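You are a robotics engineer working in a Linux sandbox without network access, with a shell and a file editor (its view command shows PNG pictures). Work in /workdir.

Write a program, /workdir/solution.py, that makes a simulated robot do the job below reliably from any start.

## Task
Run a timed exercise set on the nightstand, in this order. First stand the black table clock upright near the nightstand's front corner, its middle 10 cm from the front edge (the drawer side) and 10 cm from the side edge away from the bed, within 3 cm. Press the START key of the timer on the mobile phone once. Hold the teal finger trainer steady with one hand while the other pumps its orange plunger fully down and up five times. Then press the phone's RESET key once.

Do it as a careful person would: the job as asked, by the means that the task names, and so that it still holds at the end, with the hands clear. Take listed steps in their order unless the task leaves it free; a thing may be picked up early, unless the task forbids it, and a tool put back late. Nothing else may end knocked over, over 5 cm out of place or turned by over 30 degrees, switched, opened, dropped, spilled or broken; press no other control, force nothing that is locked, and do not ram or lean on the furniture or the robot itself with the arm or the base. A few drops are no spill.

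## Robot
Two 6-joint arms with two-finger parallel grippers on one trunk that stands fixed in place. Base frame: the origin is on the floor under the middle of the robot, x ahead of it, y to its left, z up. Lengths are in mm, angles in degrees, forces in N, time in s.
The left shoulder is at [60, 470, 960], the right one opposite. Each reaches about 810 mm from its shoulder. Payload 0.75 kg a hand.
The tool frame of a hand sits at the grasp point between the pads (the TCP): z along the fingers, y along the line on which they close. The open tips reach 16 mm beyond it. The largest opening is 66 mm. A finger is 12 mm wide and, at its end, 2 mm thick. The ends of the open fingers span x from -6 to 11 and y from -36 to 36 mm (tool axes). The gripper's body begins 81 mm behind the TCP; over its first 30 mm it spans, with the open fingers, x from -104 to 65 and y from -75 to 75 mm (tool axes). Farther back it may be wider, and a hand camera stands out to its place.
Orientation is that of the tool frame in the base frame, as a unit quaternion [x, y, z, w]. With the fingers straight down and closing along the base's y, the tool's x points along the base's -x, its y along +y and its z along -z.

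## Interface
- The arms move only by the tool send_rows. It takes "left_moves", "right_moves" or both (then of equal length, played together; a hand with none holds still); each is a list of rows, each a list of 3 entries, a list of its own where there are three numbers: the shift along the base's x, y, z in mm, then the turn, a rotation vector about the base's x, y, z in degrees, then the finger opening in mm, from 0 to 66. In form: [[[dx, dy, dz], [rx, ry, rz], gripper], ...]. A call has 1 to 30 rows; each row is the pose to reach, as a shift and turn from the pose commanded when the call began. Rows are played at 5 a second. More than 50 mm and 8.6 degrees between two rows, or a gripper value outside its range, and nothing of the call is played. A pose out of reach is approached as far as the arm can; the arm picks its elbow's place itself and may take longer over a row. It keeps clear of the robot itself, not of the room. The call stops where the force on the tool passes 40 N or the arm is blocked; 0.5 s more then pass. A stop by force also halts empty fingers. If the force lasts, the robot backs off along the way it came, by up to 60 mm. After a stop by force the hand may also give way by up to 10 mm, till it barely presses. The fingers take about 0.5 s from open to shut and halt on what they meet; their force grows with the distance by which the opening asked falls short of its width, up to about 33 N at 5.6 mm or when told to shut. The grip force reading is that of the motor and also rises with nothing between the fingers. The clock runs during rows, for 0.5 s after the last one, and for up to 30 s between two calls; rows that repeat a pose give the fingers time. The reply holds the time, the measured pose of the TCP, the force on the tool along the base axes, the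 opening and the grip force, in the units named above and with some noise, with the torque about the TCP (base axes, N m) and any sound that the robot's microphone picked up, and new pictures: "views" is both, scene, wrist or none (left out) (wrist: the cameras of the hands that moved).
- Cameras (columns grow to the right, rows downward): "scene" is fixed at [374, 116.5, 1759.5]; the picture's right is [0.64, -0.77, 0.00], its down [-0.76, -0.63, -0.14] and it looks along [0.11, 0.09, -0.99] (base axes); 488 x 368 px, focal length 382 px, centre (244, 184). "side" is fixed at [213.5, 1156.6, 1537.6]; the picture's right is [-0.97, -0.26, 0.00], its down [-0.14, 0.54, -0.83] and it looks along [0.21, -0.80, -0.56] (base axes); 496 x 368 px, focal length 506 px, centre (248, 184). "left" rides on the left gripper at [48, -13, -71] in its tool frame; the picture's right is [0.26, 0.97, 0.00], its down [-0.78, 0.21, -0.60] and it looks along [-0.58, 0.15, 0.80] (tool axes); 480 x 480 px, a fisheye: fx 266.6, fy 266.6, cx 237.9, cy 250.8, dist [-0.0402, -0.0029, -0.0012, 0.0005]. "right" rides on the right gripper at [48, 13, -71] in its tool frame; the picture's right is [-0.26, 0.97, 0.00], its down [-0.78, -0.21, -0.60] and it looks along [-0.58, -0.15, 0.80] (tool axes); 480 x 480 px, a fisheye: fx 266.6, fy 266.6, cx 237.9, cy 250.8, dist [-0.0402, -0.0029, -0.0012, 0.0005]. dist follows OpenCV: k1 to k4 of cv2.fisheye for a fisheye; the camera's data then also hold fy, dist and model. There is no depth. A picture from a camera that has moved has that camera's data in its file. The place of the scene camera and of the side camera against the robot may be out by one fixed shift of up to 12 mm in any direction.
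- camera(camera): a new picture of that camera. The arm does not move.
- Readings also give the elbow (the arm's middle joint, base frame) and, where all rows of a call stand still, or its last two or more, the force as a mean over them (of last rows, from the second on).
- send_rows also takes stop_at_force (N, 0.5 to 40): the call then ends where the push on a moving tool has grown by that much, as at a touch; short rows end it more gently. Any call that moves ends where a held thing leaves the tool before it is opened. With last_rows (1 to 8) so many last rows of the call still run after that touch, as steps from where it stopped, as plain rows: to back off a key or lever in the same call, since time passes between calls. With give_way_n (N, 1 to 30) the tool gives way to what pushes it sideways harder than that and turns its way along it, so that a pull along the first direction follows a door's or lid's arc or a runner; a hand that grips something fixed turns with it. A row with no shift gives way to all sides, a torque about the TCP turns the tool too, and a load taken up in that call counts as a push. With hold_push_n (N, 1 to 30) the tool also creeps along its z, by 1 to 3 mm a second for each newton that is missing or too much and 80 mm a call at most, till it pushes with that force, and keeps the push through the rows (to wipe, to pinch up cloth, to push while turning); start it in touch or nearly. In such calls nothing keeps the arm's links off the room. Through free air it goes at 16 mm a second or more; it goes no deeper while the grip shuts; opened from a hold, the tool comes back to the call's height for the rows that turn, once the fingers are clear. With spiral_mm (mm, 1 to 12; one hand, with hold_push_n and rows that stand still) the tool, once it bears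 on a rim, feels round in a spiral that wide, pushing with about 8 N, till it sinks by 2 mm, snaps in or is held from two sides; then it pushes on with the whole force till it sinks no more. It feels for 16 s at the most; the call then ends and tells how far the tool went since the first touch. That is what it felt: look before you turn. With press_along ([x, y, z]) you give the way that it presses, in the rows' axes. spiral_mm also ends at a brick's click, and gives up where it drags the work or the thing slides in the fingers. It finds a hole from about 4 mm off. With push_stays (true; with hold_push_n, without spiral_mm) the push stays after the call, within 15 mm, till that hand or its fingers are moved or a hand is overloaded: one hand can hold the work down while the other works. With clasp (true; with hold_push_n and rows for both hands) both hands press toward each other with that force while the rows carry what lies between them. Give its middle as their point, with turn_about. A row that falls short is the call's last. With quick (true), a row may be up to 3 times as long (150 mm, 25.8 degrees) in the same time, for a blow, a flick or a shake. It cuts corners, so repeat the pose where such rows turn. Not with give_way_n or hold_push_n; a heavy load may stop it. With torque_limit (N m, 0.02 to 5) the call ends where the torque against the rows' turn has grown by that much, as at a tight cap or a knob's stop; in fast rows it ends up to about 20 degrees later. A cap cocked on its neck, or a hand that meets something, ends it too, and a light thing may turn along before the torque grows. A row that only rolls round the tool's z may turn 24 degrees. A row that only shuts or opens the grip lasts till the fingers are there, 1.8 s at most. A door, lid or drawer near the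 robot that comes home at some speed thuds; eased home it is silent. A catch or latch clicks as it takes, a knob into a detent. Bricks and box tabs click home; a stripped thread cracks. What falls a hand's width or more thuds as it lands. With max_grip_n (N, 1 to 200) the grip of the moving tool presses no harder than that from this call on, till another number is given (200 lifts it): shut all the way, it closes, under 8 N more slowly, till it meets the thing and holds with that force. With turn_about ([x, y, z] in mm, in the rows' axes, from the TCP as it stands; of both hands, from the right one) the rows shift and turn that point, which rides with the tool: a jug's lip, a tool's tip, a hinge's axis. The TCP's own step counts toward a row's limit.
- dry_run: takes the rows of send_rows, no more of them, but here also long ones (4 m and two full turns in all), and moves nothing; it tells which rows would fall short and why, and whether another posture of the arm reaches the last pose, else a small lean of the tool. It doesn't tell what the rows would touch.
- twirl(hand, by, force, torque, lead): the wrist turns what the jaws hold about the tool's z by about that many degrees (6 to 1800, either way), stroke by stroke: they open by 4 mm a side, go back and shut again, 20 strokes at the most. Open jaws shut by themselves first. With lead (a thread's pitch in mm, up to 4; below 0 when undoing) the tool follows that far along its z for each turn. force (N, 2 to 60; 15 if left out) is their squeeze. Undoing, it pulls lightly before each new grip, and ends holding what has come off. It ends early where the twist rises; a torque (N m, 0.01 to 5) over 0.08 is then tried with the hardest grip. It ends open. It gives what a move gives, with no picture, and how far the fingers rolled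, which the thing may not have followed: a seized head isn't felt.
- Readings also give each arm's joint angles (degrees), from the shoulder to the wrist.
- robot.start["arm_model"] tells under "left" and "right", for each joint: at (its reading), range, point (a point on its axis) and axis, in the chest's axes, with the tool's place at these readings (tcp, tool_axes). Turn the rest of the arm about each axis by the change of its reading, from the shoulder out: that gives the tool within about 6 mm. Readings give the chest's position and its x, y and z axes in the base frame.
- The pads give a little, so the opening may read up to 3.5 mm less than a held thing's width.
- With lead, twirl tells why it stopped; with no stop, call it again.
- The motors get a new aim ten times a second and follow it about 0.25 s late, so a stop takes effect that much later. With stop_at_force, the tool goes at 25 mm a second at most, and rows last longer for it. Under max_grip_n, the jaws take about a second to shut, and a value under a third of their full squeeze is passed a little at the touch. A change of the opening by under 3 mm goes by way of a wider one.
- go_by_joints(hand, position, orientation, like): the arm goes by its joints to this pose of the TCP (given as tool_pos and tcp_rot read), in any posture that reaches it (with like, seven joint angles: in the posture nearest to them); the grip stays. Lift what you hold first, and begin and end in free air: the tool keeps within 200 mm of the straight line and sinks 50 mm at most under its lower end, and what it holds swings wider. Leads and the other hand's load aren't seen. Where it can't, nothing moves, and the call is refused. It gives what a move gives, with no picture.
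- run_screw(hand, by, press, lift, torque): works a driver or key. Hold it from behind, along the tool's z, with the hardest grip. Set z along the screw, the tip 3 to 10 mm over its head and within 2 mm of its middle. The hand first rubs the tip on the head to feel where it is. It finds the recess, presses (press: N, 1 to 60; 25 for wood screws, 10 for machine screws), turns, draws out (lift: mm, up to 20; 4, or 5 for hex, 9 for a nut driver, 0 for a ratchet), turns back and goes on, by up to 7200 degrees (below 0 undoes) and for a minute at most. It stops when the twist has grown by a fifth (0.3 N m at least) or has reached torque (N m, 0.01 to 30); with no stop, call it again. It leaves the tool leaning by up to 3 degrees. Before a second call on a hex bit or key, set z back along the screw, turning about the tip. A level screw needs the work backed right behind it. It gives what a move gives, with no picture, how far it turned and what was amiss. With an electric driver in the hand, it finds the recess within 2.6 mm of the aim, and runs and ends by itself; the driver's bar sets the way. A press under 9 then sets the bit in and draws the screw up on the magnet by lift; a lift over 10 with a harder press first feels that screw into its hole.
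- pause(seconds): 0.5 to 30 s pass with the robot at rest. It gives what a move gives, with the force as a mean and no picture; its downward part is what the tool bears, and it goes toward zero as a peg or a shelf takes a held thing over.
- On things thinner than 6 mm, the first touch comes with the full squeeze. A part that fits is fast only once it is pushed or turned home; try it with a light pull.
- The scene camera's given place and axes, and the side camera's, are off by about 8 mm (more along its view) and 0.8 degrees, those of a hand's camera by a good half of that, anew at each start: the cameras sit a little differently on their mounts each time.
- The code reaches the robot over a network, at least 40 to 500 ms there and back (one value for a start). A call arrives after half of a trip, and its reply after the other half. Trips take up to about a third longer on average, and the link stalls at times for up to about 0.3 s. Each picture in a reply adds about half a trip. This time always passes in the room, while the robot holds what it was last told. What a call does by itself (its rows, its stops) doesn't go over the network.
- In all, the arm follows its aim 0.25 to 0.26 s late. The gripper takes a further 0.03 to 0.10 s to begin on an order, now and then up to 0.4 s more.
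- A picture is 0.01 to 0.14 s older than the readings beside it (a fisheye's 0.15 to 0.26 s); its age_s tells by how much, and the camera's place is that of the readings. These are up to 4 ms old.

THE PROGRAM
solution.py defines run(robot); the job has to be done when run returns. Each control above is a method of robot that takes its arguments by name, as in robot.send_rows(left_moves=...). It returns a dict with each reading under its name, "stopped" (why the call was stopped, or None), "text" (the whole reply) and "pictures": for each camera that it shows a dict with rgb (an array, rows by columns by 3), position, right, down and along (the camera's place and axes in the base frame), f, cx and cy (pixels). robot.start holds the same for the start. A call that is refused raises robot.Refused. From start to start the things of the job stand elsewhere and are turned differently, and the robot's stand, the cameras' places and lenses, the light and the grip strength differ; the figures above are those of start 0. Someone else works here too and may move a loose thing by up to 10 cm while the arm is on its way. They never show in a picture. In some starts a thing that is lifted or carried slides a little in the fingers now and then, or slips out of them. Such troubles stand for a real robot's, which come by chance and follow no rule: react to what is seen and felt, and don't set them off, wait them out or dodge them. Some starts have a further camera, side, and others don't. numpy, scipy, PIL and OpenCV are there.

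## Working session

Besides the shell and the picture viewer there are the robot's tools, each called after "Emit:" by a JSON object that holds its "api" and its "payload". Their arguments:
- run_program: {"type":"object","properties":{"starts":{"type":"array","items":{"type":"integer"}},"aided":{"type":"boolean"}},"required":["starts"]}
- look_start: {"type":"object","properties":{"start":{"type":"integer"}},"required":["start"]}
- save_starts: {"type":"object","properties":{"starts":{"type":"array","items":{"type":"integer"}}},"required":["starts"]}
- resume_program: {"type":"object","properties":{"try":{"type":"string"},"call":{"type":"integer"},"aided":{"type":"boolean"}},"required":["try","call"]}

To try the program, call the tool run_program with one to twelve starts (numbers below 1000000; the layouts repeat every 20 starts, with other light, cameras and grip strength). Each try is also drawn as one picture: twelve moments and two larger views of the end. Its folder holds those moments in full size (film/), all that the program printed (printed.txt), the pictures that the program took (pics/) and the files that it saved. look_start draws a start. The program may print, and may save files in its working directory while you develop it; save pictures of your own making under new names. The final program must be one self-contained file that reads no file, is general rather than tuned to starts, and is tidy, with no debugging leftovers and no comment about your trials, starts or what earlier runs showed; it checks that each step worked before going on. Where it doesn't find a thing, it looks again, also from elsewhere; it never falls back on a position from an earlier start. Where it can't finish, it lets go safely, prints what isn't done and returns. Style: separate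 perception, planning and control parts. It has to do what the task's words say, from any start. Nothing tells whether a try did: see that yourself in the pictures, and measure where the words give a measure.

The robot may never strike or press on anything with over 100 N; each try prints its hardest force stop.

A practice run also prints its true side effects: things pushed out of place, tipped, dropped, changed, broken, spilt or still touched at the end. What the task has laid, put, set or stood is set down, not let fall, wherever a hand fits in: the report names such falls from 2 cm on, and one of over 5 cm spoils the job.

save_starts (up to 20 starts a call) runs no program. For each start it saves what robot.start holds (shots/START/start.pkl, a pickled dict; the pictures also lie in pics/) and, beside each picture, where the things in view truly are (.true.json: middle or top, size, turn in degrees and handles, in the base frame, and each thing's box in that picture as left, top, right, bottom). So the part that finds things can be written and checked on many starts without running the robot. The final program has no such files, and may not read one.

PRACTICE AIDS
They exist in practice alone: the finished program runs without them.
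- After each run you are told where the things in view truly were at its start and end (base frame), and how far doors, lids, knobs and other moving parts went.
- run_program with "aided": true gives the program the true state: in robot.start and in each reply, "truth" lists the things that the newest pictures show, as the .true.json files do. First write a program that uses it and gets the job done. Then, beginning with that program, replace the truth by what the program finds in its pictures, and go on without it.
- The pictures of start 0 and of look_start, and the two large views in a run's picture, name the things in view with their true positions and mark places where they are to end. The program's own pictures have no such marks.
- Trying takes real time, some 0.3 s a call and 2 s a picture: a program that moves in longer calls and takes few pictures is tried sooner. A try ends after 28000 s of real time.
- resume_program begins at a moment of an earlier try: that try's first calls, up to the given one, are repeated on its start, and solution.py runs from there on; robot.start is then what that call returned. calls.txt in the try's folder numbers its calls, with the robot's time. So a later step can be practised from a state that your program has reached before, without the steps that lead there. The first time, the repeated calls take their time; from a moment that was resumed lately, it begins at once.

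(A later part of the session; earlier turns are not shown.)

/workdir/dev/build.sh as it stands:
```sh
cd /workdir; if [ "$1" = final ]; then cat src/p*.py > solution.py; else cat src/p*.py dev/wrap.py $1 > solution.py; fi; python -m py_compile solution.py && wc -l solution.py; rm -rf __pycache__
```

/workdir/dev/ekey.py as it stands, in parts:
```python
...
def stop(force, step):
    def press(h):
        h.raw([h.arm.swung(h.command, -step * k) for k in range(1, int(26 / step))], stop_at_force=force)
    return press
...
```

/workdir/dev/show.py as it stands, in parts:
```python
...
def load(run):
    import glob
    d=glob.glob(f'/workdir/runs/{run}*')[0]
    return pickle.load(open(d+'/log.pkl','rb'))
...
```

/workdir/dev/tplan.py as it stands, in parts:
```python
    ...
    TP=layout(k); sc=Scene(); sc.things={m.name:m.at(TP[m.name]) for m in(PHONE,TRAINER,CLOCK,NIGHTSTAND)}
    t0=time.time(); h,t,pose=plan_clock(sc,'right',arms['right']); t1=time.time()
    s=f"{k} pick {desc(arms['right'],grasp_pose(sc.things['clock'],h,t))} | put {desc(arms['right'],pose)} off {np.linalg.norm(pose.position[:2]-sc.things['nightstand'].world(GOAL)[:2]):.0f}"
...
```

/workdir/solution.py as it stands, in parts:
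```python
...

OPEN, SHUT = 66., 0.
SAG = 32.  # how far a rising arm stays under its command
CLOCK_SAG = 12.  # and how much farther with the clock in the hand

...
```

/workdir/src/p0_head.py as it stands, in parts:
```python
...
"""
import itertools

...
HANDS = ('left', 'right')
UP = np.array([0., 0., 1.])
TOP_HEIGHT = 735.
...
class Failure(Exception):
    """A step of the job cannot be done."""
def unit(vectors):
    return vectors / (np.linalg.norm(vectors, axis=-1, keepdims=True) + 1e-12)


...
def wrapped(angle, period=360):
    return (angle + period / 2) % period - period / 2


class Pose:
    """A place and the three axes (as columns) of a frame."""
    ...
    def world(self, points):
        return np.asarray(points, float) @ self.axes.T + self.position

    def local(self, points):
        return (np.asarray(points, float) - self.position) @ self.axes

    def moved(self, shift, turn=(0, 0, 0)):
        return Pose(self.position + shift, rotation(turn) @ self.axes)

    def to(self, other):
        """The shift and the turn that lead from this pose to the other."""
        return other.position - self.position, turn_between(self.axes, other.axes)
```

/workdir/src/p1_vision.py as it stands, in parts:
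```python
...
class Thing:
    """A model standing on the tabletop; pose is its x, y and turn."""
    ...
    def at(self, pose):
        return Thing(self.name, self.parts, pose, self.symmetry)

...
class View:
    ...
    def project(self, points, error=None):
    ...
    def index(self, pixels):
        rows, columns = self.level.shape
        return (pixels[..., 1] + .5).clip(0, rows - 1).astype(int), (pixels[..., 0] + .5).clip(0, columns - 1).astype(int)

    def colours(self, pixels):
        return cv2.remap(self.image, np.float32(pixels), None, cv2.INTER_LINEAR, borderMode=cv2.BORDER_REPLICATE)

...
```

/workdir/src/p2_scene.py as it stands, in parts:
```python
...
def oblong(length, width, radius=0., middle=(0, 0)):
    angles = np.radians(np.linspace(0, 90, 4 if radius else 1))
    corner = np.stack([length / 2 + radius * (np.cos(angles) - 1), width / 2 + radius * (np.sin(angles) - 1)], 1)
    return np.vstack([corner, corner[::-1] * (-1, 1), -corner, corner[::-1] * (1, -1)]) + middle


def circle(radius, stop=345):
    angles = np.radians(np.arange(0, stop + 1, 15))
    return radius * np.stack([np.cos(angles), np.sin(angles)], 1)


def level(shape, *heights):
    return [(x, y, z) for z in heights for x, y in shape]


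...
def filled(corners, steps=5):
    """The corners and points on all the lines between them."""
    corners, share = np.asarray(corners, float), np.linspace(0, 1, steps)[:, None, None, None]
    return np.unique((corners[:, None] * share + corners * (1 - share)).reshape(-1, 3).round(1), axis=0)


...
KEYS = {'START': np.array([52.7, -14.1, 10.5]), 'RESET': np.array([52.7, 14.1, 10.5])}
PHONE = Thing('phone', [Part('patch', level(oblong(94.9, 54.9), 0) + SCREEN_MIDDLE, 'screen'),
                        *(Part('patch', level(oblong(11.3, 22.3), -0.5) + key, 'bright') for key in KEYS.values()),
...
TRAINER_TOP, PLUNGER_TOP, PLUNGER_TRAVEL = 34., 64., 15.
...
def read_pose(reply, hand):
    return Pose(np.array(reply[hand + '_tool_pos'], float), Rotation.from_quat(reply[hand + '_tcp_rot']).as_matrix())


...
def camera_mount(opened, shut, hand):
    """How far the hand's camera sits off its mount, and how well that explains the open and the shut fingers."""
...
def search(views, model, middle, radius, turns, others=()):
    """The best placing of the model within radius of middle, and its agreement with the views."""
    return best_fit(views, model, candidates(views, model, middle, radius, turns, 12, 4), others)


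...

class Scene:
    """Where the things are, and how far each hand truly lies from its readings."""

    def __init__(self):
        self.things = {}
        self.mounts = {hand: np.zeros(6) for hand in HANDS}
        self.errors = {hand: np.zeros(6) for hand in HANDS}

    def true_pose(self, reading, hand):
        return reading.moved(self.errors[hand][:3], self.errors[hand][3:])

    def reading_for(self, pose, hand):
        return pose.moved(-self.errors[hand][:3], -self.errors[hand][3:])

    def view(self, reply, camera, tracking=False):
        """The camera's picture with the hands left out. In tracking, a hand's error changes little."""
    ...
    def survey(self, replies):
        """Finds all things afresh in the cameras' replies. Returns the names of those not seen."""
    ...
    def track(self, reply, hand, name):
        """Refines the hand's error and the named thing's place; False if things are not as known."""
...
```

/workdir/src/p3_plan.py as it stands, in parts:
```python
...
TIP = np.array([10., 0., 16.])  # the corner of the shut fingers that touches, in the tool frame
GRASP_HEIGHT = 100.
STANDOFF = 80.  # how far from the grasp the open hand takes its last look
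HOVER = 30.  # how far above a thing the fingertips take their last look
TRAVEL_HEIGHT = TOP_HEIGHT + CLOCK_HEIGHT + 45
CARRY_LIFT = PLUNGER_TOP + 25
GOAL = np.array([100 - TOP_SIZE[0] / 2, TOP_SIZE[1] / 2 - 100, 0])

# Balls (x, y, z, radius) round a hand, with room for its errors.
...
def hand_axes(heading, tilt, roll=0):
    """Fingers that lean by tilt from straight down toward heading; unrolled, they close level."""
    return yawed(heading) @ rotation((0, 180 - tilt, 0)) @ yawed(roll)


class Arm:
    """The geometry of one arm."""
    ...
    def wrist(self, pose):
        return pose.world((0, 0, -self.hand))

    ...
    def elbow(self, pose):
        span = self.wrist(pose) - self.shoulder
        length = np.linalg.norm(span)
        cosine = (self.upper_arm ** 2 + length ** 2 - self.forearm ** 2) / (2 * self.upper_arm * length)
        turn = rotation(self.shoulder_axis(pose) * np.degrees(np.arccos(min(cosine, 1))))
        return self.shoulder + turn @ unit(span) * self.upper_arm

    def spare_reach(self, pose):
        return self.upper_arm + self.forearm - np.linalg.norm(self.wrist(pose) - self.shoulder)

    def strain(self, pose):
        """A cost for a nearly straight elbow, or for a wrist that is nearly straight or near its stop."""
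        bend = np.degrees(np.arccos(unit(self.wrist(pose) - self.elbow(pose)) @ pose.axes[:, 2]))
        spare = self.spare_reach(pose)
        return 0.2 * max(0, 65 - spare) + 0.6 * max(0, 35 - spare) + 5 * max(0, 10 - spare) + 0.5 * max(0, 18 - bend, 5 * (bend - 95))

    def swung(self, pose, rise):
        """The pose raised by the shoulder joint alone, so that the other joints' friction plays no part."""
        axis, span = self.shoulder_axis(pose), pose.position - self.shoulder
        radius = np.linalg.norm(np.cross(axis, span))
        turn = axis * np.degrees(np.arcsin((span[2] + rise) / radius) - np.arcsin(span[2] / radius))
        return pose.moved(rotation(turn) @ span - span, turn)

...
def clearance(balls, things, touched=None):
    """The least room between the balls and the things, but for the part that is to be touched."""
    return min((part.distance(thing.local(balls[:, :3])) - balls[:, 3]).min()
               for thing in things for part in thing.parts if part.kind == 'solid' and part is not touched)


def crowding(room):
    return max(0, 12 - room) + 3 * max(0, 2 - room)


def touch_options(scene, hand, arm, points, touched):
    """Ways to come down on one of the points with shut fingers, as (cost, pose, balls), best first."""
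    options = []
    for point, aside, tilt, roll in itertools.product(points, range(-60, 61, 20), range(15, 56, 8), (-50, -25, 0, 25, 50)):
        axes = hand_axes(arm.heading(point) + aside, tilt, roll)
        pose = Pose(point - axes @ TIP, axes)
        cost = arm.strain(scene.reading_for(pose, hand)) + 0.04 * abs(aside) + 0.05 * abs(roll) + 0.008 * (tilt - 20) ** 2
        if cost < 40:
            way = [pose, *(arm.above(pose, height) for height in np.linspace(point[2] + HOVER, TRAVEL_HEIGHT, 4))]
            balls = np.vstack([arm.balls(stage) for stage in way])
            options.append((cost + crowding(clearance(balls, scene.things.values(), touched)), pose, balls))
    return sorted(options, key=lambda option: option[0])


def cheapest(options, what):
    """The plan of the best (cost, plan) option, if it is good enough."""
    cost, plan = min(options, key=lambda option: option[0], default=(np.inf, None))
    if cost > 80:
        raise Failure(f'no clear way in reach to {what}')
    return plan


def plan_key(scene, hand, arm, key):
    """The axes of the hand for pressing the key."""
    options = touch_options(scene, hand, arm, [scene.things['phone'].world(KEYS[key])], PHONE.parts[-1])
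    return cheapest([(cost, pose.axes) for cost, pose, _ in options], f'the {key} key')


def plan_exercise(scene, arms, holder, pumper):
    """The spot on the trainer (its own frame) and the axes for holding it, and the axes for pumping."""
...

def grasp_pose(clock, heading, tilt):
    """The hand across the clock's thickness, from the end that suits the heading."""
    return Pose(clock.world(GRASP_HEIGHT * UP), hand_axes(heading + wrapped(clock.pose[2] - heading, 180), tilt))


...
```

View /workdir/dev/a.png

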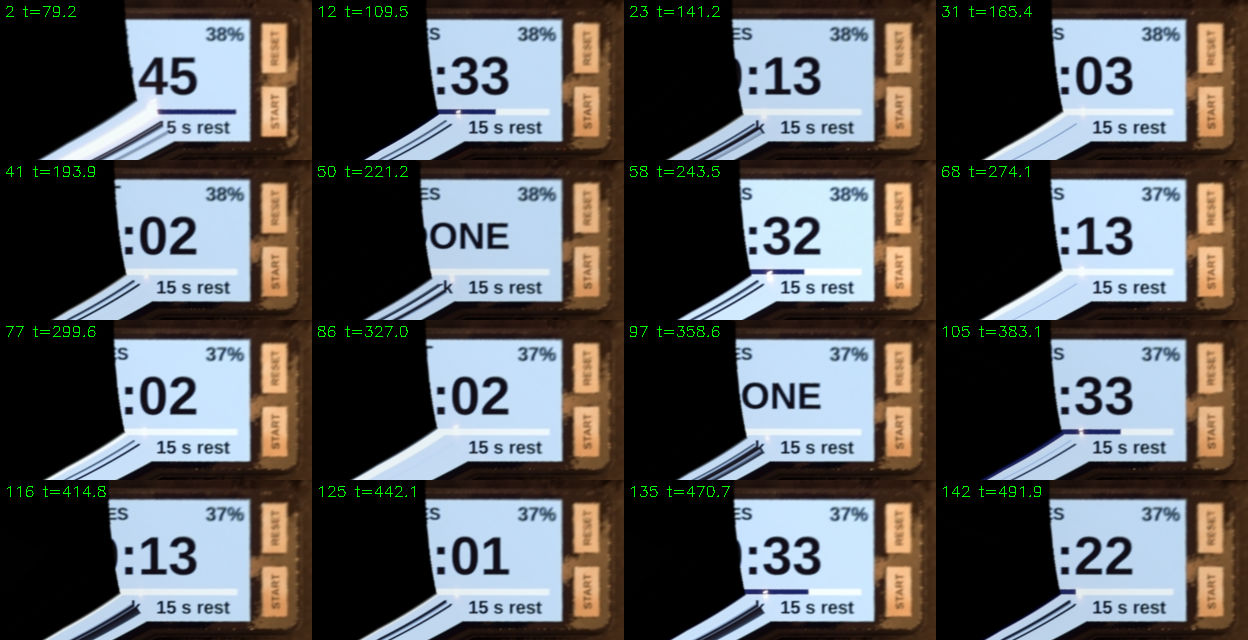

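```bash
cd /workdir && cp -r src dev/src_010 && python - <<'E'
import re
p=open('src/p2_scene.py').read()
p=p.replace("""PHONE = Thing('phone',""","""BAR_END = np.array([31., -14.2, 9.5])  # on the timer's bar, dark only while the time is full
PHONE = Thing('phone',""")
p=p.replace("""class Scene:
""",'''def bar_is_full(view, phone):
    """Whether the timer's bar reaches its end; None if that spot is hidden or washed out."""
    patch = np.stack(np.meshgrid(np.arange(-3.5, 3.6, .5), np.arange(-3, 3.1, .5), [0]), -1)[:, :, 0]
    pixels = view.project(phone.world(BAR_END + patch))
    if not view.usable[view.index(pixels)].all():
        return None
    red = view.colours(pixels)[..., 0]
    if np.percentile(red.min(0), 25) < 0.7 * red.max():
        return True
    return False if red.min() < 245 else None


class Scene:
''')
p+='''
    def timer_is_full(self, reply, hand):
        """Reads the timer's bar in a picture in which the phone has been tracked."""
        return bar_is_full(self.view(reply, hand, tracking=True), self.things['phone'])
'''
open('src/p2_scene.py','w').write(p)

p=open('src/p3_plan.py').read()
p=p.replace("""CARRY_LIFT = PLUNGER_TOP + 25
""","""CARRY_LIFT = PLUNGER_TOP + 25
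KEY_AIM = np.array([-1.5, 0., 1.])  # from a key's middle to where the tip lands, in the phone's frame
""")
old=p[p.index("    def strain(self"):p.index("    def swung(self")]
p=p.replace(old,'''    def strain(self, pose):
        """A cost for a nearly straight elbow, or for a wrist that is nearly straight or near its stop."""
        bend = np.degrees(np.arccos(unit(self.wrist(pose) - self.elbow(pose)) @ pose.axes[:, 2]))
        spare = self.spare_reach(pose)
        return (0.25 * max(0, 65 - spare) + 0.6 * max(0, 40 - spare) + 5 * max(0, 15 - spare)
                + 0.5 * max(0, 20 - bend, 5 * (bend - 95)) + 4 * max(0, 12 - bend))

''')
old=p[p.index("def touch_options"):p.index("def cheapest")]
p=p.replace(old,'''def touch_options(scene, hand, arm, points, touched):
    """Ways to come down on one of the points with shut fingers, as (cost, pose, balls), best first."""
    options = []
    for point, aside, tilt, roll in itertools.product(points, range(-60, 61, 20), range(15, 56, 8), (-50, -25, 0, 25, 50)):
        axes = hand_axes(arm.heading(point) + aside, tilt, roll)
        pose = Pose(point - axes @ TIP, axes)
        awkward = 0.04 * abs(aside) + 0.05 * abs(roll) + 0.008 * (tilt - 20) ** 2
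        if awkward + arm.strain(scene.reading_for(pose, hand)) < 40:
            way = [pose, *(arm.above(pose, height) for height in np.linspace(point[2] + HOVER, TRAVEL_HEIGHT, 4))]
            strain = max(arm.strain(scene.reading_for(stage, hand)) for stage in way)
            balls = np.vstack([arm.balls(stage) for stage in way])
            options.append((awkward + strain + crowding(clearance(balls, scene.things.values(), touched)), pose, balls))
    return sorted(options, key=lambda option: option[0])


''')
old=p[p.index("def grasp_pose"):]
p=p.replace(old,'''def grasp_pose(clock, heading, tilt, backed=0.):
    """The hand across the clock's thickness, from the end that suits the heading, or that far before it."""
    axes = hand_axes(heading + wrapped(clock.pose[2] - heading, 180), tilt)
    return Pose(clock.world(GRASP_HEIGHT * UP) - backed * axes[:, 2], axes)


def plan_clock(scene, hand, arm):
    """The heading and tilt for grasping the clock, and the clock as it is to stand."""
    def strain(*poses):
        return max(arm.strain(scene.reading_for(pose, hand)) for pose in poses)

    clock, nightstand = scene.things['clock'], scene.things['nightstand']
    others = [thing for thing in scene.things.values() if thing is not clock]
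    foot = filled(level(oblong(91, 57), 5))
    heading, options = arm.heading(clock.pose), []
    heading += wrapped(clock.pose[2] - heading, 180)
    for tilt in range(26, 69, 3):
        grasp = grasp_pose(clock, heading, tilt)
        grasp_cost = strain(*(grasp_pose(clock, heading, tilt, backed) for backed in (0, STANDOFF, APPROACH)))
        grasp_cost += crowding(clearance(arm.balls(grasp, OPEN), others)) + 0.1 * tilt
        for offset, aside in itertools.product([(0, 0), *circle(12)[::3]], range(-30, 31, 10)):
            place = nightstand.world(GOAL + (*offset, 0))
            placed = clock.at((*place[:2], arm.heading(place) + aside))
            pose = grasp_pose(placed, placed.pose[2], tilt)
            room = clearance(np.vstack([arm.balls(pose, OPEN), np.c_[placed.world(foot), np.zeros(len(foot))]]), others)
            cost = strain(pose, arm.above(pose, TRAVEL_HEIGHT), *grasp.line_to(pose, 4)[1:-1]) + crowding(room)
            cost += 0.8 * np.hypot(*offset) + 0.1 * abs(placed.pose[2] - heading)
            options.append((grasp_cost + cost, (heading, tilt, placed)))
    return cheapest(options, 'move the clock')
''')
p=p.replace("""STANDOFF = 80.  # how far from the grasp the open hand takes its last look
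""","""OPEN, SHUT = 66., 0.
APPROACH, STANDOFF = 150., 80.  # how far from the grasp the open hand takes its first and its last look
""")
open('src/p3_plan.py','w').write(p)

p=open('src/p0_head.py').read()
p+='''
    def line_to(self, other, count):
        """That many evenly spaced poses on the way to the other, which is the last of them."""
        shift, turn = self.to(other)
        return [self.moved(shift * k / count, turn * k / count) for k in range(1, count + 1)]
'''
open('src/p0_head.py','w').write(p)
E
cat > src/p4_control.py <<'E'


# =============================================================================
# Control: moving one hand
# =============================================================================

SAG = 32.  # how far a rising arm stays under its command


class Upset(Exception):
    """Something was not as expected; the step has to look again and start over."""


class Link:
    """The robot and its newest readings and pictures."""

    def __init__(self, robot):
        self.robot, self.reply = robot, robot.start

    def call(self, control, **arguments):
        self.reply = {**self.reply, 'heard': None, **getattr(self.robot, control)(**arguments)}
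        return self.reply


class Hand:
    """Moves one arm. Poses are true ones; commands are in the terms of the arm's readings."""

    def __init__(self, link, scene, name):
        self.link, self.scene, self.name = link, scene, name
        self.arm = Arm(link.robot.start, name)
        self.command = self.reading
        self.opening = OPEN
        self.free_lag = 0.  # the lag when it last came down through free air

    @property
    def reading(self):
        return read_pose(self.link.reply, self.name)

    @property
    def pose(self):
        return self.scene.true_pose(self.reading, self.name)

    @property
    def tip(self):
        return self.pose.world(TIP)

    @property
    def gap(self):
        return self.link.reply[self.name + '_finger_gap']

    @property
    def lag(self):
        """How far the hand stays above its command."""
        return self.reading.position[2] - self.command.position[2]

    @property
    def push(self):
        """The lag that comes from bearing on something; 2 mm of it are about 1 N."""
        return self.lag - self.free_lag

    def command_for(self, pose, rise=0.):
        return self.arm.swung(self.scene.reading_for(pose, self.name), rise)

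    def send(self, control, command, **arguments):
        reply = self.link.call(control, **arguments)
        if reply['stopped'] or 'out of reach' in reply['text']:
            self.command = self.reading
            raise Upset(f"the {self.name} hand fell short ({reply['stopped'] or 'out of reach'})")
        self.command = command

    def play(self, commands, opening=None, pace=35., rest=1, look=False):
        """Goes through the commands on straight lines, at pace mm a row."""
        self.opening = self.opening if opening is None else opening
        path = []
        for start, end in zip([self.command, *commands], commands):
            shift, turn = start.to(end)
            path += start.line_to(end, int(max(np.linalg.norm(shift) / pace, np.linalg.norm(turn) / 7)) + 1)
        path += path[-1:] * rest
        for first in range(0, len(path), 30):
            part = path[first:first + 30]
            rows = [[shift.tolist(), turn.tolist(), self.opening] for shift, turn in map(self.command.to, part)]
            views = 'wrist' if look and first + 30 >= len(path) else 'none'
            self.send('send_rows', part[-1], **{self.name + '_moves': rows}, views=views)

    def swing(self, rise, **options):
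        self.play([self.arm.swung(self.command, rise)], **options)

    def lift(self, height, **options):
        """Swings up till the fingertips are about at that height."""
        for _ in range(4):
            self.swing(height - self.tip[2] + max(self.lag + SAG, 0), **options)
            if self.tip[2] > height - 5:
                return
        raise Upset(f'the {self.name} hand does not rise')

    def withdraw(self):
        """Rises off what it touches and clear of all things."""
        if self.tip[2] < TRAVEL_HEIGHT - 20:
            clear = self.command_for(self.arm.above(self.pose, TRAVEL_HEIGHT), SAG)
            self.play([self.arm.swung(self.command, self.lag + SAG + 15), clear], rest=0)

    def travel(self, pose, **options):
        """Withdraws and goes across to the pose; going by the joints takes the wrist through straight."""
        self.withdraw()
        command = self.command_for(pose, SAG)
        posture = [*self.link.reply[self.name + '_joint angles'][:4], 0, 0, 0]
        with contextlib.suppress(self.link.robot.Refused):
            self.send('go_by_joints', command, hand=self.name, position=command.position.tolist(),
                      orientation=Rotation.from_matrix(command.axes).as_quat().tolist(), like=posture)
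        self.play([command], **options)

    def check(self, name):
        """Tracks the named thing in the picture of the last move."""
        if not self.scene.track(self.link.reply, self.name, name):
            raise Upset(f'the {name} or a thing beside it is not where it was')

    def steer(self, name, miss, tolerance):
        """Shifts the hand, looking each time, till the miss that it measures is small."""
        for _ in range(8):
            self.check(name)
            if np.linalg.norm(miss()) < tolerance:
                return
            if np.linalg.norm(miss()) > 35:
                break
            self.play([self.command.moved(miss())], rest=2, look=True)
        raise Upset(f'the {self.name} hand does not settle at the {name}')

    def hover(self, name, spot, axes, tolerance):
        """Brings the shut fingertips to where a swing down lands them on the spot of the named thing."""
        def target():
            return self.scene.things[name].world(spot)

        def above(height):
            return self.arm.above(Pose(target() - axes @ TIP, axes), height)

        def miss():
            return (target() - self.arm.swung(self.pose, target()[2] - self.tip[2]).world(TIP)) * (1, 1, 0)

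        self.travel(above(TRAVEL_HEIGHT), opening=SHUT, look=True)
        self.check(name)
        self.play([self.command_for(above(target()[2] + height)) for height in (HOVER + 30, HOVER)], rest=2, look=True)
        self.free_lag = self.lag
        self.steer(name, miss, tolerance)

    def bear(self, height, push, pace):
        """Swings down till it pushes that hard on what the fingertips should meet at the height."""
        for _ in range(6):
            self.swing(self.push - push - max(self.tip[2] - height, 0), pace=pace)
            if self.push > push - 4:
                return
        raise Upset(f'the {self.name} hand meets nothing')

    def sink(self, height):
        """Swings down in steps till the fingertips, at most at that height, are at a hard stop."""
        while self.push < 50:
            before = self.tip[2]
            self.swing(-6, pace=10)
            if before - self.tip[2] < 0.7 and self.tip[2] < height:
                return
        raise Upset(f'the {self.name} hand is stopped too early')

    def creep(self, height):
        """Presses a key whose top is at the height; returns whether it clicked.

        A driven press bounces on the key and counts twice, so the hand stops just above it and
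        is left to settle by its own weight."""
        for gap in (10., 3.5):
            self.swing(self.push - (self.tip[2] - height - gap), pace=15)
            self.free_lag = self.lag
        heights = []
        for _ in range(90):
            if 'click' in str(self.link.call('pause', seconds=1)['heard']):
                self.link.call('pause', seconds=5)
                return True
            heights.append(self.tip[2])
            if len(heights) > 4 and heights[-5] - heights[-1] < 0.2:
                if self.push > 8:
                    break
                self.swing(-1.5)
                heights = []
        return False
E
cat > src/p5_job.py <<'E'


# =============================================================================
# Control: the job
# =============================================================================

STROKES = 5
CLOCK_TOLERANCE = 20.
HOLD_PUSH = 22.
# Poses from which the hands' cameras see the tabletop; the later ones serve for looking again.
LOOKOUTS = [{'left': Pose((300, 370, 1030), hand_axes(-55, 38)), 'right': Pose((340, -80, 1040), hand_axes(45, 27))},
            {'left': Pose((400, 330, 1010), hand_axes(-70, 35)), 'right': Pose((380, -60, 1000), hand_axes(30, 30))},
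            {'left': Pose((260, 260, 1060), hand_axes(-35, 35)), 'right': Pose((400, -130, 1060), hand_axes(70, 32))}]
# Poses in which the open fingers stand out against the wall.
FINGER_CHECKS = {'left': [Pose((340, 330, 1040), hand_axes(heading, 55)) for heading in (-42, -25, -60)],
                 'right': [Pose((370, -130, 1060), hand_axes(heading, 55)) for heading in (10, -5, 25)]}


class Job:
    """The right hand moves the clock and holds the trainer; the left hand presses keys and pumps."""

    def __init__(self, robot):
        self.link, self.scene = Link(robot), Scene()
        self.hands = self.left, self.right = [Hand(self.link, self.scene, name) for name in HANDS]
        self.clicked = {}  # for each key that has been pressed, whether it clicked
        self.strokes = 0

    # ---- looking

    def calibrate_cameras(self):
        for hand in self.hands:
            best = 0.
            for pose in FINGER_CHECKS[hand.name]:
                hand.travel(pose, opening=OPEN, rest=2, look=True)
                opened = self.link.reply
                hand.play([hand.command], opening=SHUT, rest=4, look=True)
                mount, score = camera_mount(opened, self.link.reply, hand.name)
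                if score > best:
                    self.scene.mounts[hand.name], best = mount, score
                if best > 0.55:
                    break

    def look_around(self):
        for lookout in LOOKOUTS:
            for hand in self.hands:
                hand.travel(lookout[hand.name], opening=OPEN, rest=2)
            cameras = self.link.robot.start['pictures']
            missing = self.scene.survey({camera: self.link.call('camera', camera=camera) for camera in cameras})
            if not missing:
                return
        raise Failure('cannot find the ' + ' and the '.join(missing))

    # ---- the clock

    def clock_is_placed(self):
        goal = self.scene.things['nightstand'].world(GOAL)
        return np.linalg.norm(self.scene.things['clock'].pose[:2] - goal[:2]) < CLOCK_TOLERANCE

    def holds_clock(self):
        return self.right.opening == SHUT and 38 < self.right.gap < 58

    def grasp_clock(self, heading, tilt):
        hand = self.right

        def backed(distance):
            return grasp_pose(self.scene.things['clock'], heading, tilt, distance)

        def miss():
            across = backed(0).axes[:, 1]
            return across * (across @ (backed(0).position - hand.pose.position))

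        hand.travel(backed(APPROACH), opening=OPEN, look=True)
        hand.check('clock')
        hand.play([hand.command_for(backed(STANDOFF))], rest=2, look=True)
        hand.steer('clock', miss, 2.)
        hand.play([hand.command.moved(*hand.pose.to(backed(0)))], pace=15, rest=2)
        hand.play([hand.command], opening=SHUT, rest=5, look=True)
        if not self.holds_clock():
            raise Upset('the fingers did not close on the clock')

    def carry_clock(self, place):
        """Takes the held clock over the other things, till the hand is a little above the pose place."""
        hand = self.right
        hand.lift(place.world(TIP)[2] + CARRY_LIFT, pace=20, look=True)
        hand.play([hand.command_for(place, CARRY_LIFT - hand.lag)], pace=25, look=True)
        hand.play([hand.command_for(place, HOVER + 10)], pace=15, rest=2, look=True)
        hand.free_lag = hand.lag

    def move_clock(self):
        hand = self.right
        if self.clock_is_placed():
            return
        heading, tilt, placed = plan_clock(self.scene, hand.name, hand.arm)
        try:
            self.grasp_clock(heading, tilt)
            planned, target = grasp_pose(self.scene.things['clock'], heading, tilt), grasp_pose(placed, placed.pose[2], tilt)
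            place = Pose(target.world(planned.local(hand.pose.position)), target.axes @ planned.axes.T @ hand.pose.axes)
            for _ in range(3):
                with contextlib.suppress(Upset):
                    if self.holds_clock():
                        self.carry_clock(place)
                    break
        finally:
            self.release_clock()
        self.look_around()
        if not self.clock_is_placed():
            raise Upset('the clock stands off its place')

    def release_clock(self):
        """Opens the hand; a clock that it holds is first lowered till its weight is taken."""
        hand = self.right
        if self.holds_clock():
            with contextlib.suppress(Upset):
                hand.bear(TOP_HEIGHT + GRASP_HEIGHT - 10, 18, pace=5)
        hand.play([hand.command], opening=OPEN, rest=3, look=True)

    # ---- the timer

    def key_has_worked(self, key):
        """Judges by the timer's bar in the last picture, or else by the click."""
        full = self.scene.timer_is_full(self.link.reply, self.left.name)
        return self.clicked[key] if full is None else full == (key == 'RESET')

    def press_key(self, key):
        hand, spot = self.left, KEYS[key] + KEY_AIM
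        hand.hover('phone', spot, plan_key(self.scene, hand.name, hand.arm, key), 1.5)
        if key in self.clicked and self.key_has_worked(key):
            return
        self.clicked[key] = False
        self.clicked[key] = hand.creep(TOP_HEIGHT + spot[2])
        hand.lift(TOP_HEIGHT + spot[2] + HOVER, pace=45, rest=2, look=True)
        hand.check('phone')
        if not self.key_has_worked(key):
            raise Upset(f'the timer did not follow the {key} key')

    # ---- the trainer

    def check_hold(self):
        if self.right.push < HOLD_PUSH / 2 or abs(self.right.tip[2] - TOP_HEIGHT - TRAINER_TOP) > 8:
            raise Upset('the trainer is not held')

    def exercise(self):
        holder, pumper = self.right, self.left
        if self.strokes == STROKES:
            return
        spot, holding, pumping = plan_exercise(self.scene, {hand.name: hand.arm for hand in self.hands}, holder.name, pumper.name)
        pumper.withdraw()
        holder.hover('trainer', spot, holding, 2.5)
        holder.bear(TOP_HEIGHT + TRAINER_TOP, HOLD_PUSH, pace=10)
        self.check_hold()
        pumper.hover('trainer', PLUNGER_TOP * UP, pumping, 5.)
        self.pump()
        pumper.withdraw()
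        holder.travel(LOOKOUTS[0][holder.name])

    def pump(self):
        """The first stroke feels for the plunger's stop; the others have to get as deep."""
        hand, top = self.left, TOP_HEIGHT + PLUNGER_TOP
        down, bottom = hand.arm.swung(hand.command, hand.push - (hand.tip[2] - top) - 22), -np.inf
        while self.strokes < STROKES:
            self.check_hold()
            hand.play([down], pace=20)
            if hand.tip[2] > bottom + 0.5:
                hand.sink(top - PLUNGER_TRAVEL + 4)
                down, bottom = hand.arm.swung(hand.command, 2), hand.tip[2]
            if bottom < top - PLUNGER_TRAVEL - 7:
                raise Upset('the fingers missed the plunger')
            self.strokes += 1
            hand.lift(bottom + PLUNGER_TRAVEL + 10)

    # ---- the whole

    def attempt(self, step, *arguments):
        """Runs the step; after an upset, it looks around and runs it again."""
        for number in range(5):
            try:
                if number:
                    self.look_around()
                return step(*arguments)
            except Upset as upset:
                print(f'Looking again: {upset}.')
        raise Failure('too many upsets')

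    def finish(self):
        self.look_around()
        self.move_clock()

    def run(self):
        steps = {'calibrate the hand cameras': (self.calibrate_cameras,),
                 'find the things': (self.look_around,),
                 'stand the clock at its place': (self.move_clock,),
                 'press START': (self.press_key, 'START'),
                 'pump the trainer': (self.exercise,),
                 'press RESET': (self.press_key, 'RESET'),
                 'check that the clock still stands at its place': (self.finish,)}
        try:
            for name in list(steps):
                self.attempt(*steps[name])
                del steps[name]
        except (Failure, self.link.robot.Refused) as reason:
            for hand in self.hands:
                with contextlib.suppress(Upset, self.link.robot.Refused):
                    hand.travel(LOOKOUTS[0][hand.name])
            print(f'Stopped: {reason}. Not done: {"; ".join(steps)}. Strokes made: {self.strokes} of {STROKES}.')


def run(robot):
    Job(robot).run()
E
sed -i 's/^import itertools/import contextlib\nimport itertools/' src/p0_head.py
cat > dev/wrap.py <<'E'


# ---- development logging ----
import pickle, sys, time, traceback
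LOG = []
_call = Link.call
def call(self, control, **kw):
    fr = sys._getframe(1); names = []; hand = None; job = None; cmd = None
    while fr is not None and not (fr.f_code.co_name == 'run' and 'robot' in fr.f_locals):
        me = fr.f_locals.get('self')
        if isinstance(me, Hand) and hand is None: hand = me; cmd = fr.f_locals['command'] if fr.f_code.co_name == 'send' else me.command
        if isinstance(me, Job): job = me
        if fr.f_code.co_name not in ('play', 'send', 'attempt', '<dictcomp>', 'run'): names.append(fr.f_code.co_name)
        fr = fr.f_back
    old = self.reply
    try: r = _call(self, control, **kw)
    except Exception as e: print('refused', control, names, str(e)[:200]); raise
    d = dict(r); d['kw'] = kw; d['control'] = control
    if d.get('pictures') is old.get('pictures'): d['pictures'] = {}
    if job:
        d['things'] = {n: t.pose.copy() for n, t in job.scene.things.items()}
        d['errors'] = dict(job.scene.errors); d['mounts'] = dict(job.scene.mounts)
        d['state'] = dict(strokes=job.strokes, clicked=dict(job.clicked), hands={h.name: (h.command.position, h.command.axes, h.opening, h.free_lag) for h in job.hands})
    if hand: d['hand'] = hand.name; d['cmd'] = (cmd.position, cmd.axes)
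    LOG.append(('/'.join(names[::-1]), d))
    return r
Link.call = call
_run = run
def run(robot):
    LOG.append(('start', robot.start))
    try: _run(robot)
    except Exception: traceback.print_exc(file=sys.stdout)
    finally: pickle.dump(LOG, open('log.pkl', 'wb'))
E
cat dev/V.py; sed -i "s/h,t,pose=plan_clock(sc,'right',arms\['right'\]);/h,t,pl=plan_clock(sc,'right',arms['right']); pose=grasp_pose(pl,pl.pose[2],t);/" dev/tplan.py; sh dev/build.sh; python dev/tplan.py | cut -c1-170
```

```text
import sys,glob; sys.path.insert(0,'/workdir/dev')
from show import *
for f in sorted(glob.glob('/workdir/src/p[0-3]*.py')): exec(compile(open(f).read(),f,'exec'))
np.set_printoptions(suppress=True,linewidth=200,precision=2)
1185 solution.py
0 pick h31(-9) t62 r0 sp157 b21 | put h40(-20) t62 r-0 sp69 b23 off 0 | key h-54(-20) t39 r0 sp68 b26 c16
    hold [22. 33.] h66(21) t47 r25 sp78 b22 c12 | pump h-64(-21) t23 r-50 sp63 b45 c5 mutual 16  T 0.6 0.2 1.8
1 pick h31(-14) t68 r0 sp91 b22 | put h44(-20) t68 r0 sp62 b26 off 0 | key h-33(-0) t23 r0 sp76 b36 c27
    hold [22. 33.] h91(41) t39 r50 sp80 b41 c12 | pump h-89(-40) t31 r0 sp116 b39 c1 mutual 12  T 0.7 0.3 2.3
2 pick h31(-11) t68 r0 sp157 b30 | put h44(-20) t68 r0 sp62 b26 off 0 | key h-33(-0) t23 r0 sp76 b36 c24
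    hold [22. 33.] h37(-21) t47 r-50 sp108 b20 c14 | pump h-107(-60) t23 r-25 sp77 b57 c14 mutual 13  T 0.6 0.3 2.0
3 pick h31(-8) t41 r0 sp96 b20 | put h31(-30) t41 r0 sp66 b38 off 0 | key h-39(0) t31 r-0 sp62 b30 c17
    hold [22. 33.] h33(-21) t55 r-50 sp160 b26 c15 | pump h-69(-21) t23 r-50 sp57 b47 c9 mutual 16  T 0.6 0.2 2.3
4 pick h31(-12) t68 r0 sp154 b30 | put h44(-20) t68 r0 sp62 b26 off 0 | key h-33(-0) t23 r0 sp76 b36 c27
    hold [22. 33.] h36(-21) t39 r-50 sp95 b25 c11 | pump h-107(-61) t31 r-50 sp67 b58 c25 mutual 15  T 0.7 0.3 2.1
5 pick h31(-7) t68 r0 sp92 b18 | put h49(-10) t68 r-0 sp39 b13 off 0 | key h-30(0) t39 r0 sp67 b19 c11
    hold [ 22. -33.] h87(41) t47 r25 sp60 b42 c13 | pump h-64(-19) t23 r50 sp68 b44 c5 mutual 16  T 0.6 0.1 1.9
6 pick h31(-18) t68 r0 sp166 b35 | put h47(-20) t68 r0 sp45 b25 off 0 | key h-32(0) t23 r0 sp125 b28 c28
    hold [-22.  33.] h77(21) t47 r50 sp115 b20 c14 | pump h-88(-40) t23 r0 sp150 b38 c7 mutual 14  T 0.6 0.2 2.1
7 pick h31(-12) t68 r0 sp97 b22 | put h44(-20) t68 r0 sp62 b26 off 0 | key h-33(-0) t23 r0 sp76 b36 c24
    hold [22. 33.] h90(40) t55 r0 sp69 b42 c12 | pump h-46(-0) t23 r-25 sp108 b35 c13 mutual 14  T 0.6 0.3 2.0
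8 pick h31(-11) t68 r0 sp137 b27 | put h44(-20) t68 r0 sp62 b26 off 0 | key h-33(-0) t23 r0 sp76 b36 c24
    hold [-22. -33.] h36(-21) t47 r-50 sp88 b22 c12 | pump h-106(-60) t31 r-25 sp74 b56 c19 mutual 14  T 0.6 0.3 1.9
9 pick h31(-9) t62 r0 sp145 b20 | put h40(-20) t62 r-0 sp69 b23 off 0 | key h-54(-20) t39 r0 sp68 b26 c16
    hold [-22.  33.] h87(41) t39 r50 sp83 b40 c13 | pump h-88(-40) t31 r0 sp66 b46 c-4 mutual 14  T 0.6 0.1 2.2
10 pick h31(-11) t68 r0 sp115 b24 | put h44(-20) t68 r0 sp62 b26 off 0 | key h-33(-0) t23 r0 sp76 b36 c27
    hold [-22. -33.] h38(-21) t47 r-50 sp125 b20 c14 | pump h-108(-60) t23 r-25 sp86 b55 c11 mutual 15  T 0.6 0.3 2.2
11 pick h31(-16) t68 r0 sp109 b27 | put h47(-20) t68 r0 sp45 b25 off 0 | key h-32(0) t23 r0 sp125 b28 c33
    hold [22. 33.] h40(-21) t39 r-50 sp95 b24 c11 | pump h-108(-61) t31 r-50 sp121 b51 c21 mutual 17  T 0.6 0.2 2.0
12 pick h31(-14) t68 r0 sp142 b29 | put h44(-20) t68 r0 sp62 b26 off 0 | key h-33(-0) t23 r0 sp76 b36 c24
    hold [22. 33.] h71(21) t39 r50 sp71 b28 c12 | pump h-104(-60) t31 r-25 sp86 b55 c7 mutual 12  T 0.6 0.3 1.8
13 pick h31(-16) t68 r0 sp106 b26 | put h47(-20) t68 r0 sp45 b25 off 0 | key h-32(0) t23 r0 sp125 b28 c24
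    hold [-22. -33.] h74(21) t47 r50 sp65 b24 c14 | pump h-62(-20) t23 r0 sp148 b32 c17 mutual 19  T 0.6 0.3 1.5
14 pick h31(-11) t68 r-0 sp171 b32 | put h44(-20) t68 r0 sp62 b26 off 0 | key h-33(-0) t23 r0 sp76 b36 c18
    hold [ 22. -33.] h74(20) t39 r-50 sp72 b27 c10 | pump h-103(-60) t31 r-25 sp77 b56 c15 mutual 14  T 0.6 0.3 1.6
15 pick h31(-13) t68 r-0 sp93 b22 | put h44(-20) t68 r0 sp62 b26 off 0 | key h-33(-0) t23 r0 sp76 b36 c24
    hold [ 22. -33.] h70(21) t39 r50 sp98 b24 c12 | pump h-66(-20) t31 r0 sp121 b28 c13 mutual 16  T 0.6 0.3 2.1
16 pick h31(-8) t62 r0 sp161 b21 | put h40(-20) t62 r-0 sp69 b23 off 0 | key h-54(-20) t39 r0 sp68 b26 c16
    hold [ 22. -33.] h85(41) t39 r50 sp113 b37 c12 | pump h-50(0) t31 r0 sp66 b33 c22 mutual 16  T 0.6 0.1 2.3
17 pick h31(-14) t68 r-0 sp132 b28 | put h44(-20) t68 r0 sp62 b26 off 0 | key h-33(-0) t23 r0 sp76 b36 c18
    hold [22. 33.] h56(-1) t39 r-50 sp58 b23 c10 | pump h-102(-60) t31 r-25 sp88 b54 c3 mutual 16  T 0.6 0.2 1.5
18 pick h31(-7) t62 r0 sp154 b20 | put h40(-20) t62 r-0 sp69 b23 off 0 | key h-54(-20) t39 r-0 sp69 b26 c15
    hold [ 22. -33.] h67(21) t55 r25 sp95 b22 c14 | pump h-22(20) t23 r-25 sp63 b45 c-1 mutual 14  T 0.6 0.1 1.6
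19 pick h31(-12) t41 r0 sp102 b21 | put h45(-20) t41 r0 sp61 b32 off 0 | key h-38(0) t23 r0 sp84 b35 c24
    hold [-22. -33.] h89(41) t39 r50 sp93 b39 c12 | pump h-50(-0) t31 r-0 sp122 b23 c12 mutual 14  T 0.6 0.3 2.6
```

```bash
cd /workdir && python - <<'E'
p=open('src/p3_plan.py').read()
p=p.replace("def touch_options(scene, hand, arm, points, touched):","def touch_options(scene, hand, arm, points, touched, tilts=range(15, 56, 8)):")
p=p.replace("range(-60, 61, 20), range(15, 56, 8), (-50","range(-60, 61, 20), tilts, (-50")
p=p.replace("[scene.things['phone'].world(KEYS[key])], PHONE.parts[-1])","[scene.things['phone'].world(KEYS[key])], PHONE.parts[-1], range(26, 45, 3))")
open('src/p3_plan.py','w').write(p)
E
sh dev/build.sh; python dev/tplan.py | grep -o 'key.*' | sort | uniq -c
cat > dev/log.py <<'E'
from U import *
def show(run,pat='',lo=0,hi=999):
    import re
    for i,(tag,r) in enumerate(load(run)):
        if 'hand' not in r or not re.search(pat,tag) or not lo<=i<=hi: continue
        h=r['hand']; p=read_pose(r,h); e=r['errors'][h] if 'errors' in r else np.zeros(6); tp=p.moved(e[:3],e[3:]); c=Pose(*r['cmd']); d,w=c.to(p)
        f=lambda v,k=1:' '.join(f'{x:.{k}f}' for x in v)
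        now=[f"{t['name'].split()[1][:3]}={t['now']}" for t in r.get('truth',[]) if t.get('now')]
        print(f"{i} {r['time']:.1f} {'/'.join(x[:7] for x in tag.split('/')[-2:])}{'J' if r.get('control')=='go_by_joints' else ''} {h[0]} {f(tp.world(TIP))} |{f(d,0)} |F{f(r[h+'_contact_force'],0)} g{r[h+'_finger_gap']:.0f}",r.get('heard') or '',*now,(r['stopped'] or '')[:90],'REACH' if 'out of reach' in r['text'] else '','P' if r.get('pictures') else '')
if __name__=='__main__': show(sys.argv[1],*sys.argv[2:3],*map(int,sys.argv[3:]))
E
```

```text
1185 solution.py
      1 key h-30(0) t38 r0 sp64 b21 c12
      1 key h-32(0) t26 r0 sp135 b23 c21
      1 key h-32(0) t26 r0 sp135 b23 c27
      1 key h-32(0) t26 r0 sp135 b23 c30
      2 key h-33(-0) t26 r0 sp87 b31 c17
      5 key h-33(-0) t26 r0 sp87 b31 c21
      3 key h-33(-0) t26 r0 sp87 b31 c26
      1 key h-34(-0) t35 r-0 sp66 b24 c13
      2 key h-34(-0) t35 r-0 sp66 b24 c29
      1 key h-34(0) t35 r0 sp67 b24 c13
      1 key h-38(0) t26 r0 sp95 b29 c21
      1 key h-39(0) t32 r0 sp65 b28 c16
```

Emit:
{"api": "run_program", "payload": {"starts": [0], "aided": true}}

```text
start 0: the program ran to its end; ended at 247 s after 127 calls; force stops 0; side effects: none; picture: runs/025_start0/film.png
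truly, at the start (base frame, mm): table clock middle [538.0, -73.0, 802.0], turned -149.0 degrees; nightstand top top [559.0, 262.0, 735.0], turned -135.0 degrees; phone start key middle [600.0, 101.0, 745.0], slid to -0.0 (shut 0.0, open 1.0); finger press trainer middle [503.0, 47.0, 752.0], turned -123.0 degrees; trainer plunger middle [503.0, 47.0, 788.0], slid to -0.0 (shut 0.0, open 15.0); phone reset key middle [620.0, 121.0, 745.0], slid to -0.0 (shut 0.0, open 1.0); mobile phone middle [573.0, 148.0, 740.0], turned -45.0 degrees; bedside lamp switch middle [709.0, 197.0, 782.0], slid to -0.0 (shut 0.0, open 4.0); bedside lamp middle [799.0, 177.0, 1132.0], turned -135.0 degrees
truly, at the end (base frame, mm): table clock middle [410.0, 135.0, 802.0], turned -140.0 degrees; nightstand top top [559.0, 262.0, 735.0], turned -135.0 degrees; phone start key middle [600.0, 101.0, 745.0], slid to -0.0 (shut 0.0, open 1.0); finger press trainer middle [581.0, 15.0, 752.0], turned -130.0 degrees; trainer plunger middle [581.0, 15.0, 788.0], slid to -0.0 (shut 0.0, open 15.0); phone reset key middle [620.0, 121.0, 745.0], slid to -0.0 (shut 0.0, open 1.0)
truly, parts that move: phone start key slides from 0 (shut) to 1 (open) mm: -0 at the start, -0 to 1 on the way, -0 at the end; trainer plunger slides from 0 (shut) to 15 (open) mm: -0 at the start, -0 to -0 on the way, -0 at the end; phone reset key slides from 0 (shut) to 1 (open) mm: -0 at the start, -0 to -0 on the way, -0 at the end; bedside lamp switch slides from 0 (shut) to 4 (open) mm: -0 at the start, -0 to -0 on the way, -0 at the end; top nightstand drawer slides from 0 (shut) to 330 (open) mm: 0 at the start, 0 to 0 on the way, 0 at the end
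Looking again: the trainer or a thing beside it is not where it was.
Looking again: the trainer or a thing beside it is not where it was.
Looking again: the trainer or a thing beside it is not where it was.
Looking again: the trainer or a thing beside it is not where it was.
Looking again: the trainer or a thing beside it is not where it was.
Stopped: too many upsets. Not done: pump the trainer; press RESET; check that the clock still stands at its place. Strokes made: 0 of 5.
```

```bash
cd /workdir && python dev/log.py 025 '' 0 80
```

```text
1 2.2 calibra/travelJ l 338.1 325.3 1049.0 |1 -1 -6 |F11 -2 4 g66    
2 3.5 calibra/travel l 338.1 325.5 1048.7 |1 -1 -6 |F10 -3 4 g66    P
3 5.8 calibra l 337.8 326.8 1049.4 |1 0 -6 |F7 -5 2 g0    P
4 8.2 calibra/travelJ r 376.1 -132.9 1060.6 |2 3 -14 |F8 14 4 g66    
5 9.5 calibra/travel r 375.9 -133.0 1060.5 |2 3 -14 |F7 14 3 g66    P
6 11.7 calibra r 375.4 -132.9 1061.6 |2 3 -13 |F7 12 2 g0    P
7 13.5 look_ar/travelJ l 291.3 367.6 1034.8 |-0 -1 -9 |F4 -2 -8 g0    
8 15.2 look_ar/travel l 290.3 368.6 1035.1 |-1 0 -8 |F2 -0 -4 g66    
9 17.1 look_ar/travelJ r 333.7 -87.5 1045.4 |-2 -2 -8 |F-9 -12 -8 g0    
10 19.7 look_ar/travel r 332.8 -87.6 1045.5 |-3 -2 -8 |F-1 -0 -1 g66    
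15 29.4 grasp_c/travelJ r 433.5 -127.8 920.2 |-1 1 -1 |F3 2 6 g66    
16 30.5 grasp_c/travel r 433.8 -128.5 919.5 |-0 1 -2 |F3 1 5 g66    P
17 32.4 move_cl/grasp_c r 481.8 -103.9 848.0 |-4 -3 -8 |F-11 -9 5 g66    P
18 35.0 move_cl/grasp_c r 545.6 -63.5 817.3 |-4 -2 -9 |F-14 -11 5 g66    
19 37.1 move_cl/grasp_c r 546.2 -63.3 817.2 |-3 -2 -10 |F-7 -6 6 g48    P
20 39.3 lift/swing r 554.4 -55.4 896.4 |-4 -3 -43 |F5 4 -14 g48    P
21 40.6 lift/swing r 555.0 -55.4 905.6 |-4 -3 -44 |F2 3 -13 g48    P
22 43.6 move_cl/carry_c r 421.3 152.8 930.1 |-2 -3 -21 |F-5 -13 2 g48    P
23 46.2 move_cl/carry_c r 417.6 145.1 836.8 |-3 -4 -21 |F-10 -19 4 g48    P
24 48.7 bear/swing r 416.4 143.2 818.7 |-3 -2 -9 |F-5 -12 8 g48    
25 50.0 bear/swing r 416.5 143.4 818.6 |-2 -1 -3 |F-8 -13 11 g48    
26 52.4 move_cl/release r 416.5 143.1 818.3 |-2 -1 -3 |F0 -0 0 g66    P
27 53.5 look_ar/travelJ l 291.0 367.8 1039.2 |-0 -0 -4 |F7 -1 5 g66    
28 54.8 look_ar/travel l 291.2 368.2 1039.2 |-0 -0 -4 |F6 -0 5 g66    
29 56.7 travel/withdra r 347.5 86.7 900.5 |2 0 -28 |F6 17 -6 g66    
30 59.3 look_ar/travelJ r 335.0 -84.4 1030.0 |-0 2 -23 |F-1 -0 -10 g66    
31 60.6 look_ar/travel r 335.4 -84.7 1030.9 |-0 2 -22 |F-1 0 -8 g66    
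36 69.3 hover/travelJ l 515.3 163.1 937.2 |-4 4 -8 |F-12 9 2 g66    
37 70.9 hover/travel l 517.6 161.7 938.7 |-2 3 -6 |F-8 7 1 g0    P
38 73.6 press_k/hover l 600.7 105.3 768.7 |-5 5 -8 |F-18 11 4 g0    P
39 75.2 hover/steer l 605.1 100.8 768.3 |-4 4 -8 |F-18 12 4 g0    P
40 76.5 creep/swing l 602.2 101.8 755.5 |-5 4 -9 |F-17 11 6 g0    
41 77.6 creep/swing l 602.2 103.4 752.0 |-3 4 -7 |F-11 7 5 g0    
42 79.3 press_k/creep l 602.2 103.3 751.8 |-3 4 -7 |F-9 8 5 g0    
43 81.0 press_k/creep l 602.1 103.2 751.5 |-3 4 -7 |F-8 6 5 g0    
44 82.8 press_k/creep l 602.2 103.0 751.3 |-3 4 -8 |F-8 6 5 g0    
45 84.5 press_k/creep l 602.1 103.0 751.0 |-3 4 -8 |F-8 5 4 g0    
46 86.2 press_k/creep l 602.0 103.1 750.7 |-4 4 -8 |F-6 4 4 g0    
47 87.9 press_k/creep l 601.8 103.1 750.4 |-4 4 -8 |F-6 5 4 g0    
48 89.6 press_k/creep l 602.0 103.0 750.4 |-4 4 -8 |F-14 10 5 g0    
49 91.3 press_k/creep l 602.1 102.9 750.4 |-3 4 -8 |F-13 9 4 g0    
50 93.1 press_k/creep l 602.2 102.8 750.3 |-3 4 -9 |F-11 8 5 g0    
51 94.8 press_k/creep l 602.2 102.8 750.0 |-3 4 -9 |F-5 3 4 g0    
52 96.5 press_k/creep l 602.1 102.8 749.7 |-3 4 -9 |F-6 3 4 g0    
53 98.2 press_k/creep l 601.9 102.8 749.4 |-4 4 -9 |F-5 3 5 g0    
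54 100.0 press_k/creep l 601.8 102.9 749.1 |-4 4 -10 |F-4 3 3 g0    
55 101.7 press_k/creep l 601.7 102.9 748.7 |-4 4 -10 |F-5 4 4 g0    
56 103.4 press_k/creep l 601.6 103.0 748.4 |-4 4 -10 |F-4 3 3 g0    
57 105.1 press_k/creep l 601.4 102.9 748.2 |-4 4 -11 |F-4 2 3 g0    
58 106.8 press_k/creep l 601.3 102.9 747.9 |-4 4 -11 |F-4 2 3 g0    
59 108.5 press_k/creep l 601.3 103.1 747.7 |-4 4 -11 |F-3 3 3 g0    
60 110.3 press_k/creep l 601.4 103.0 747.4 |-4 4 -11 |F-3 2 3 g0    
61 112.0 press_k/creep l 601.4 103.0 747.2 |-4 4 -12 |F-3 2 4 g0    
62 113.7 press_k/creep l 601.4 103.0 747.1 |-4 4 -12 |F-3 3 2 g0    
63 115.4 press_k/creep l 601.4 103.0 747.0 |-4 4 -12 |F-3 1 3 g0  sta=0.1   
64 117.1 press_k/creep l 601.4 103.0 746.9 |-4 4 -12 |F-2 2 2 g0  sta=0.2   
65 118.8 press_k/creep l 601.5 103.1 747.0 |-4 4 -12 |F-2 2 4 g0  sta=0.3   
66 120.0 creep/swing l 601.5 103.1 746.9 |-4 3 -10 |F-4 3 4 g0  sta=0.4   
67 121.7 press_k/creep l 601.5 103.1 746.8 |-4 3 -11 |F-3 3 4 g0  sta=0.5   
68 123.4 press_k/creep l 601.5 103.1 746.7 |-4 3 -11 |F-4 3 3 g0 click sta=0.6   
69 129.1 press_k/creep l 601.4 102.9 746.2 |-4 3 -11 |F-3 2 3 g0  sta=1.0   
70 130.7 lift/swing l 607.2 98.8 772.5 |-8 6 -36 |F13 -7 -8 g0    P
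71 134.5 exercis/withdra l 539.0 145.7 918.2 |-1 -1 -27 |F14 -10 -4 g0    
72 136.7 hover/travelJ r 469.2 -99.7 943.5 |-1 2 -2 |F3 3 6 g66    
73 138.3 hover/travel r 469.8 -101.0 941.9 |-0 0 -3 |F2 -0 5 g0    P
74 141.0 exercis/hover r 521.9 12.1 787.7 |-2 -5 -11 |F-15 -13 6 g0    P
75 143.4 look_ar/travelJ l 293.8 369.0 1039.1 |3 1 -4 |F12 -3 4 g0    
76 145.1 look_ar/travel l 292.3 368.6 1038.9 |1 0 -5 |F8 -2 1 g66    
77 147.3 travel/withdra r 480.9 -84.1 923.0 |1 2 -22 |F12 9 -4 g0    
78 149.6 look_ar/travelJ r 336.6 -85.7 1030.1 |1 0 -23 |F1 -1 -9 g0    
79 151.3 look_ar/travel r 336.5 -85.9 1032.8 |1 0 -20 |F-1 -2 -9 g66    
```

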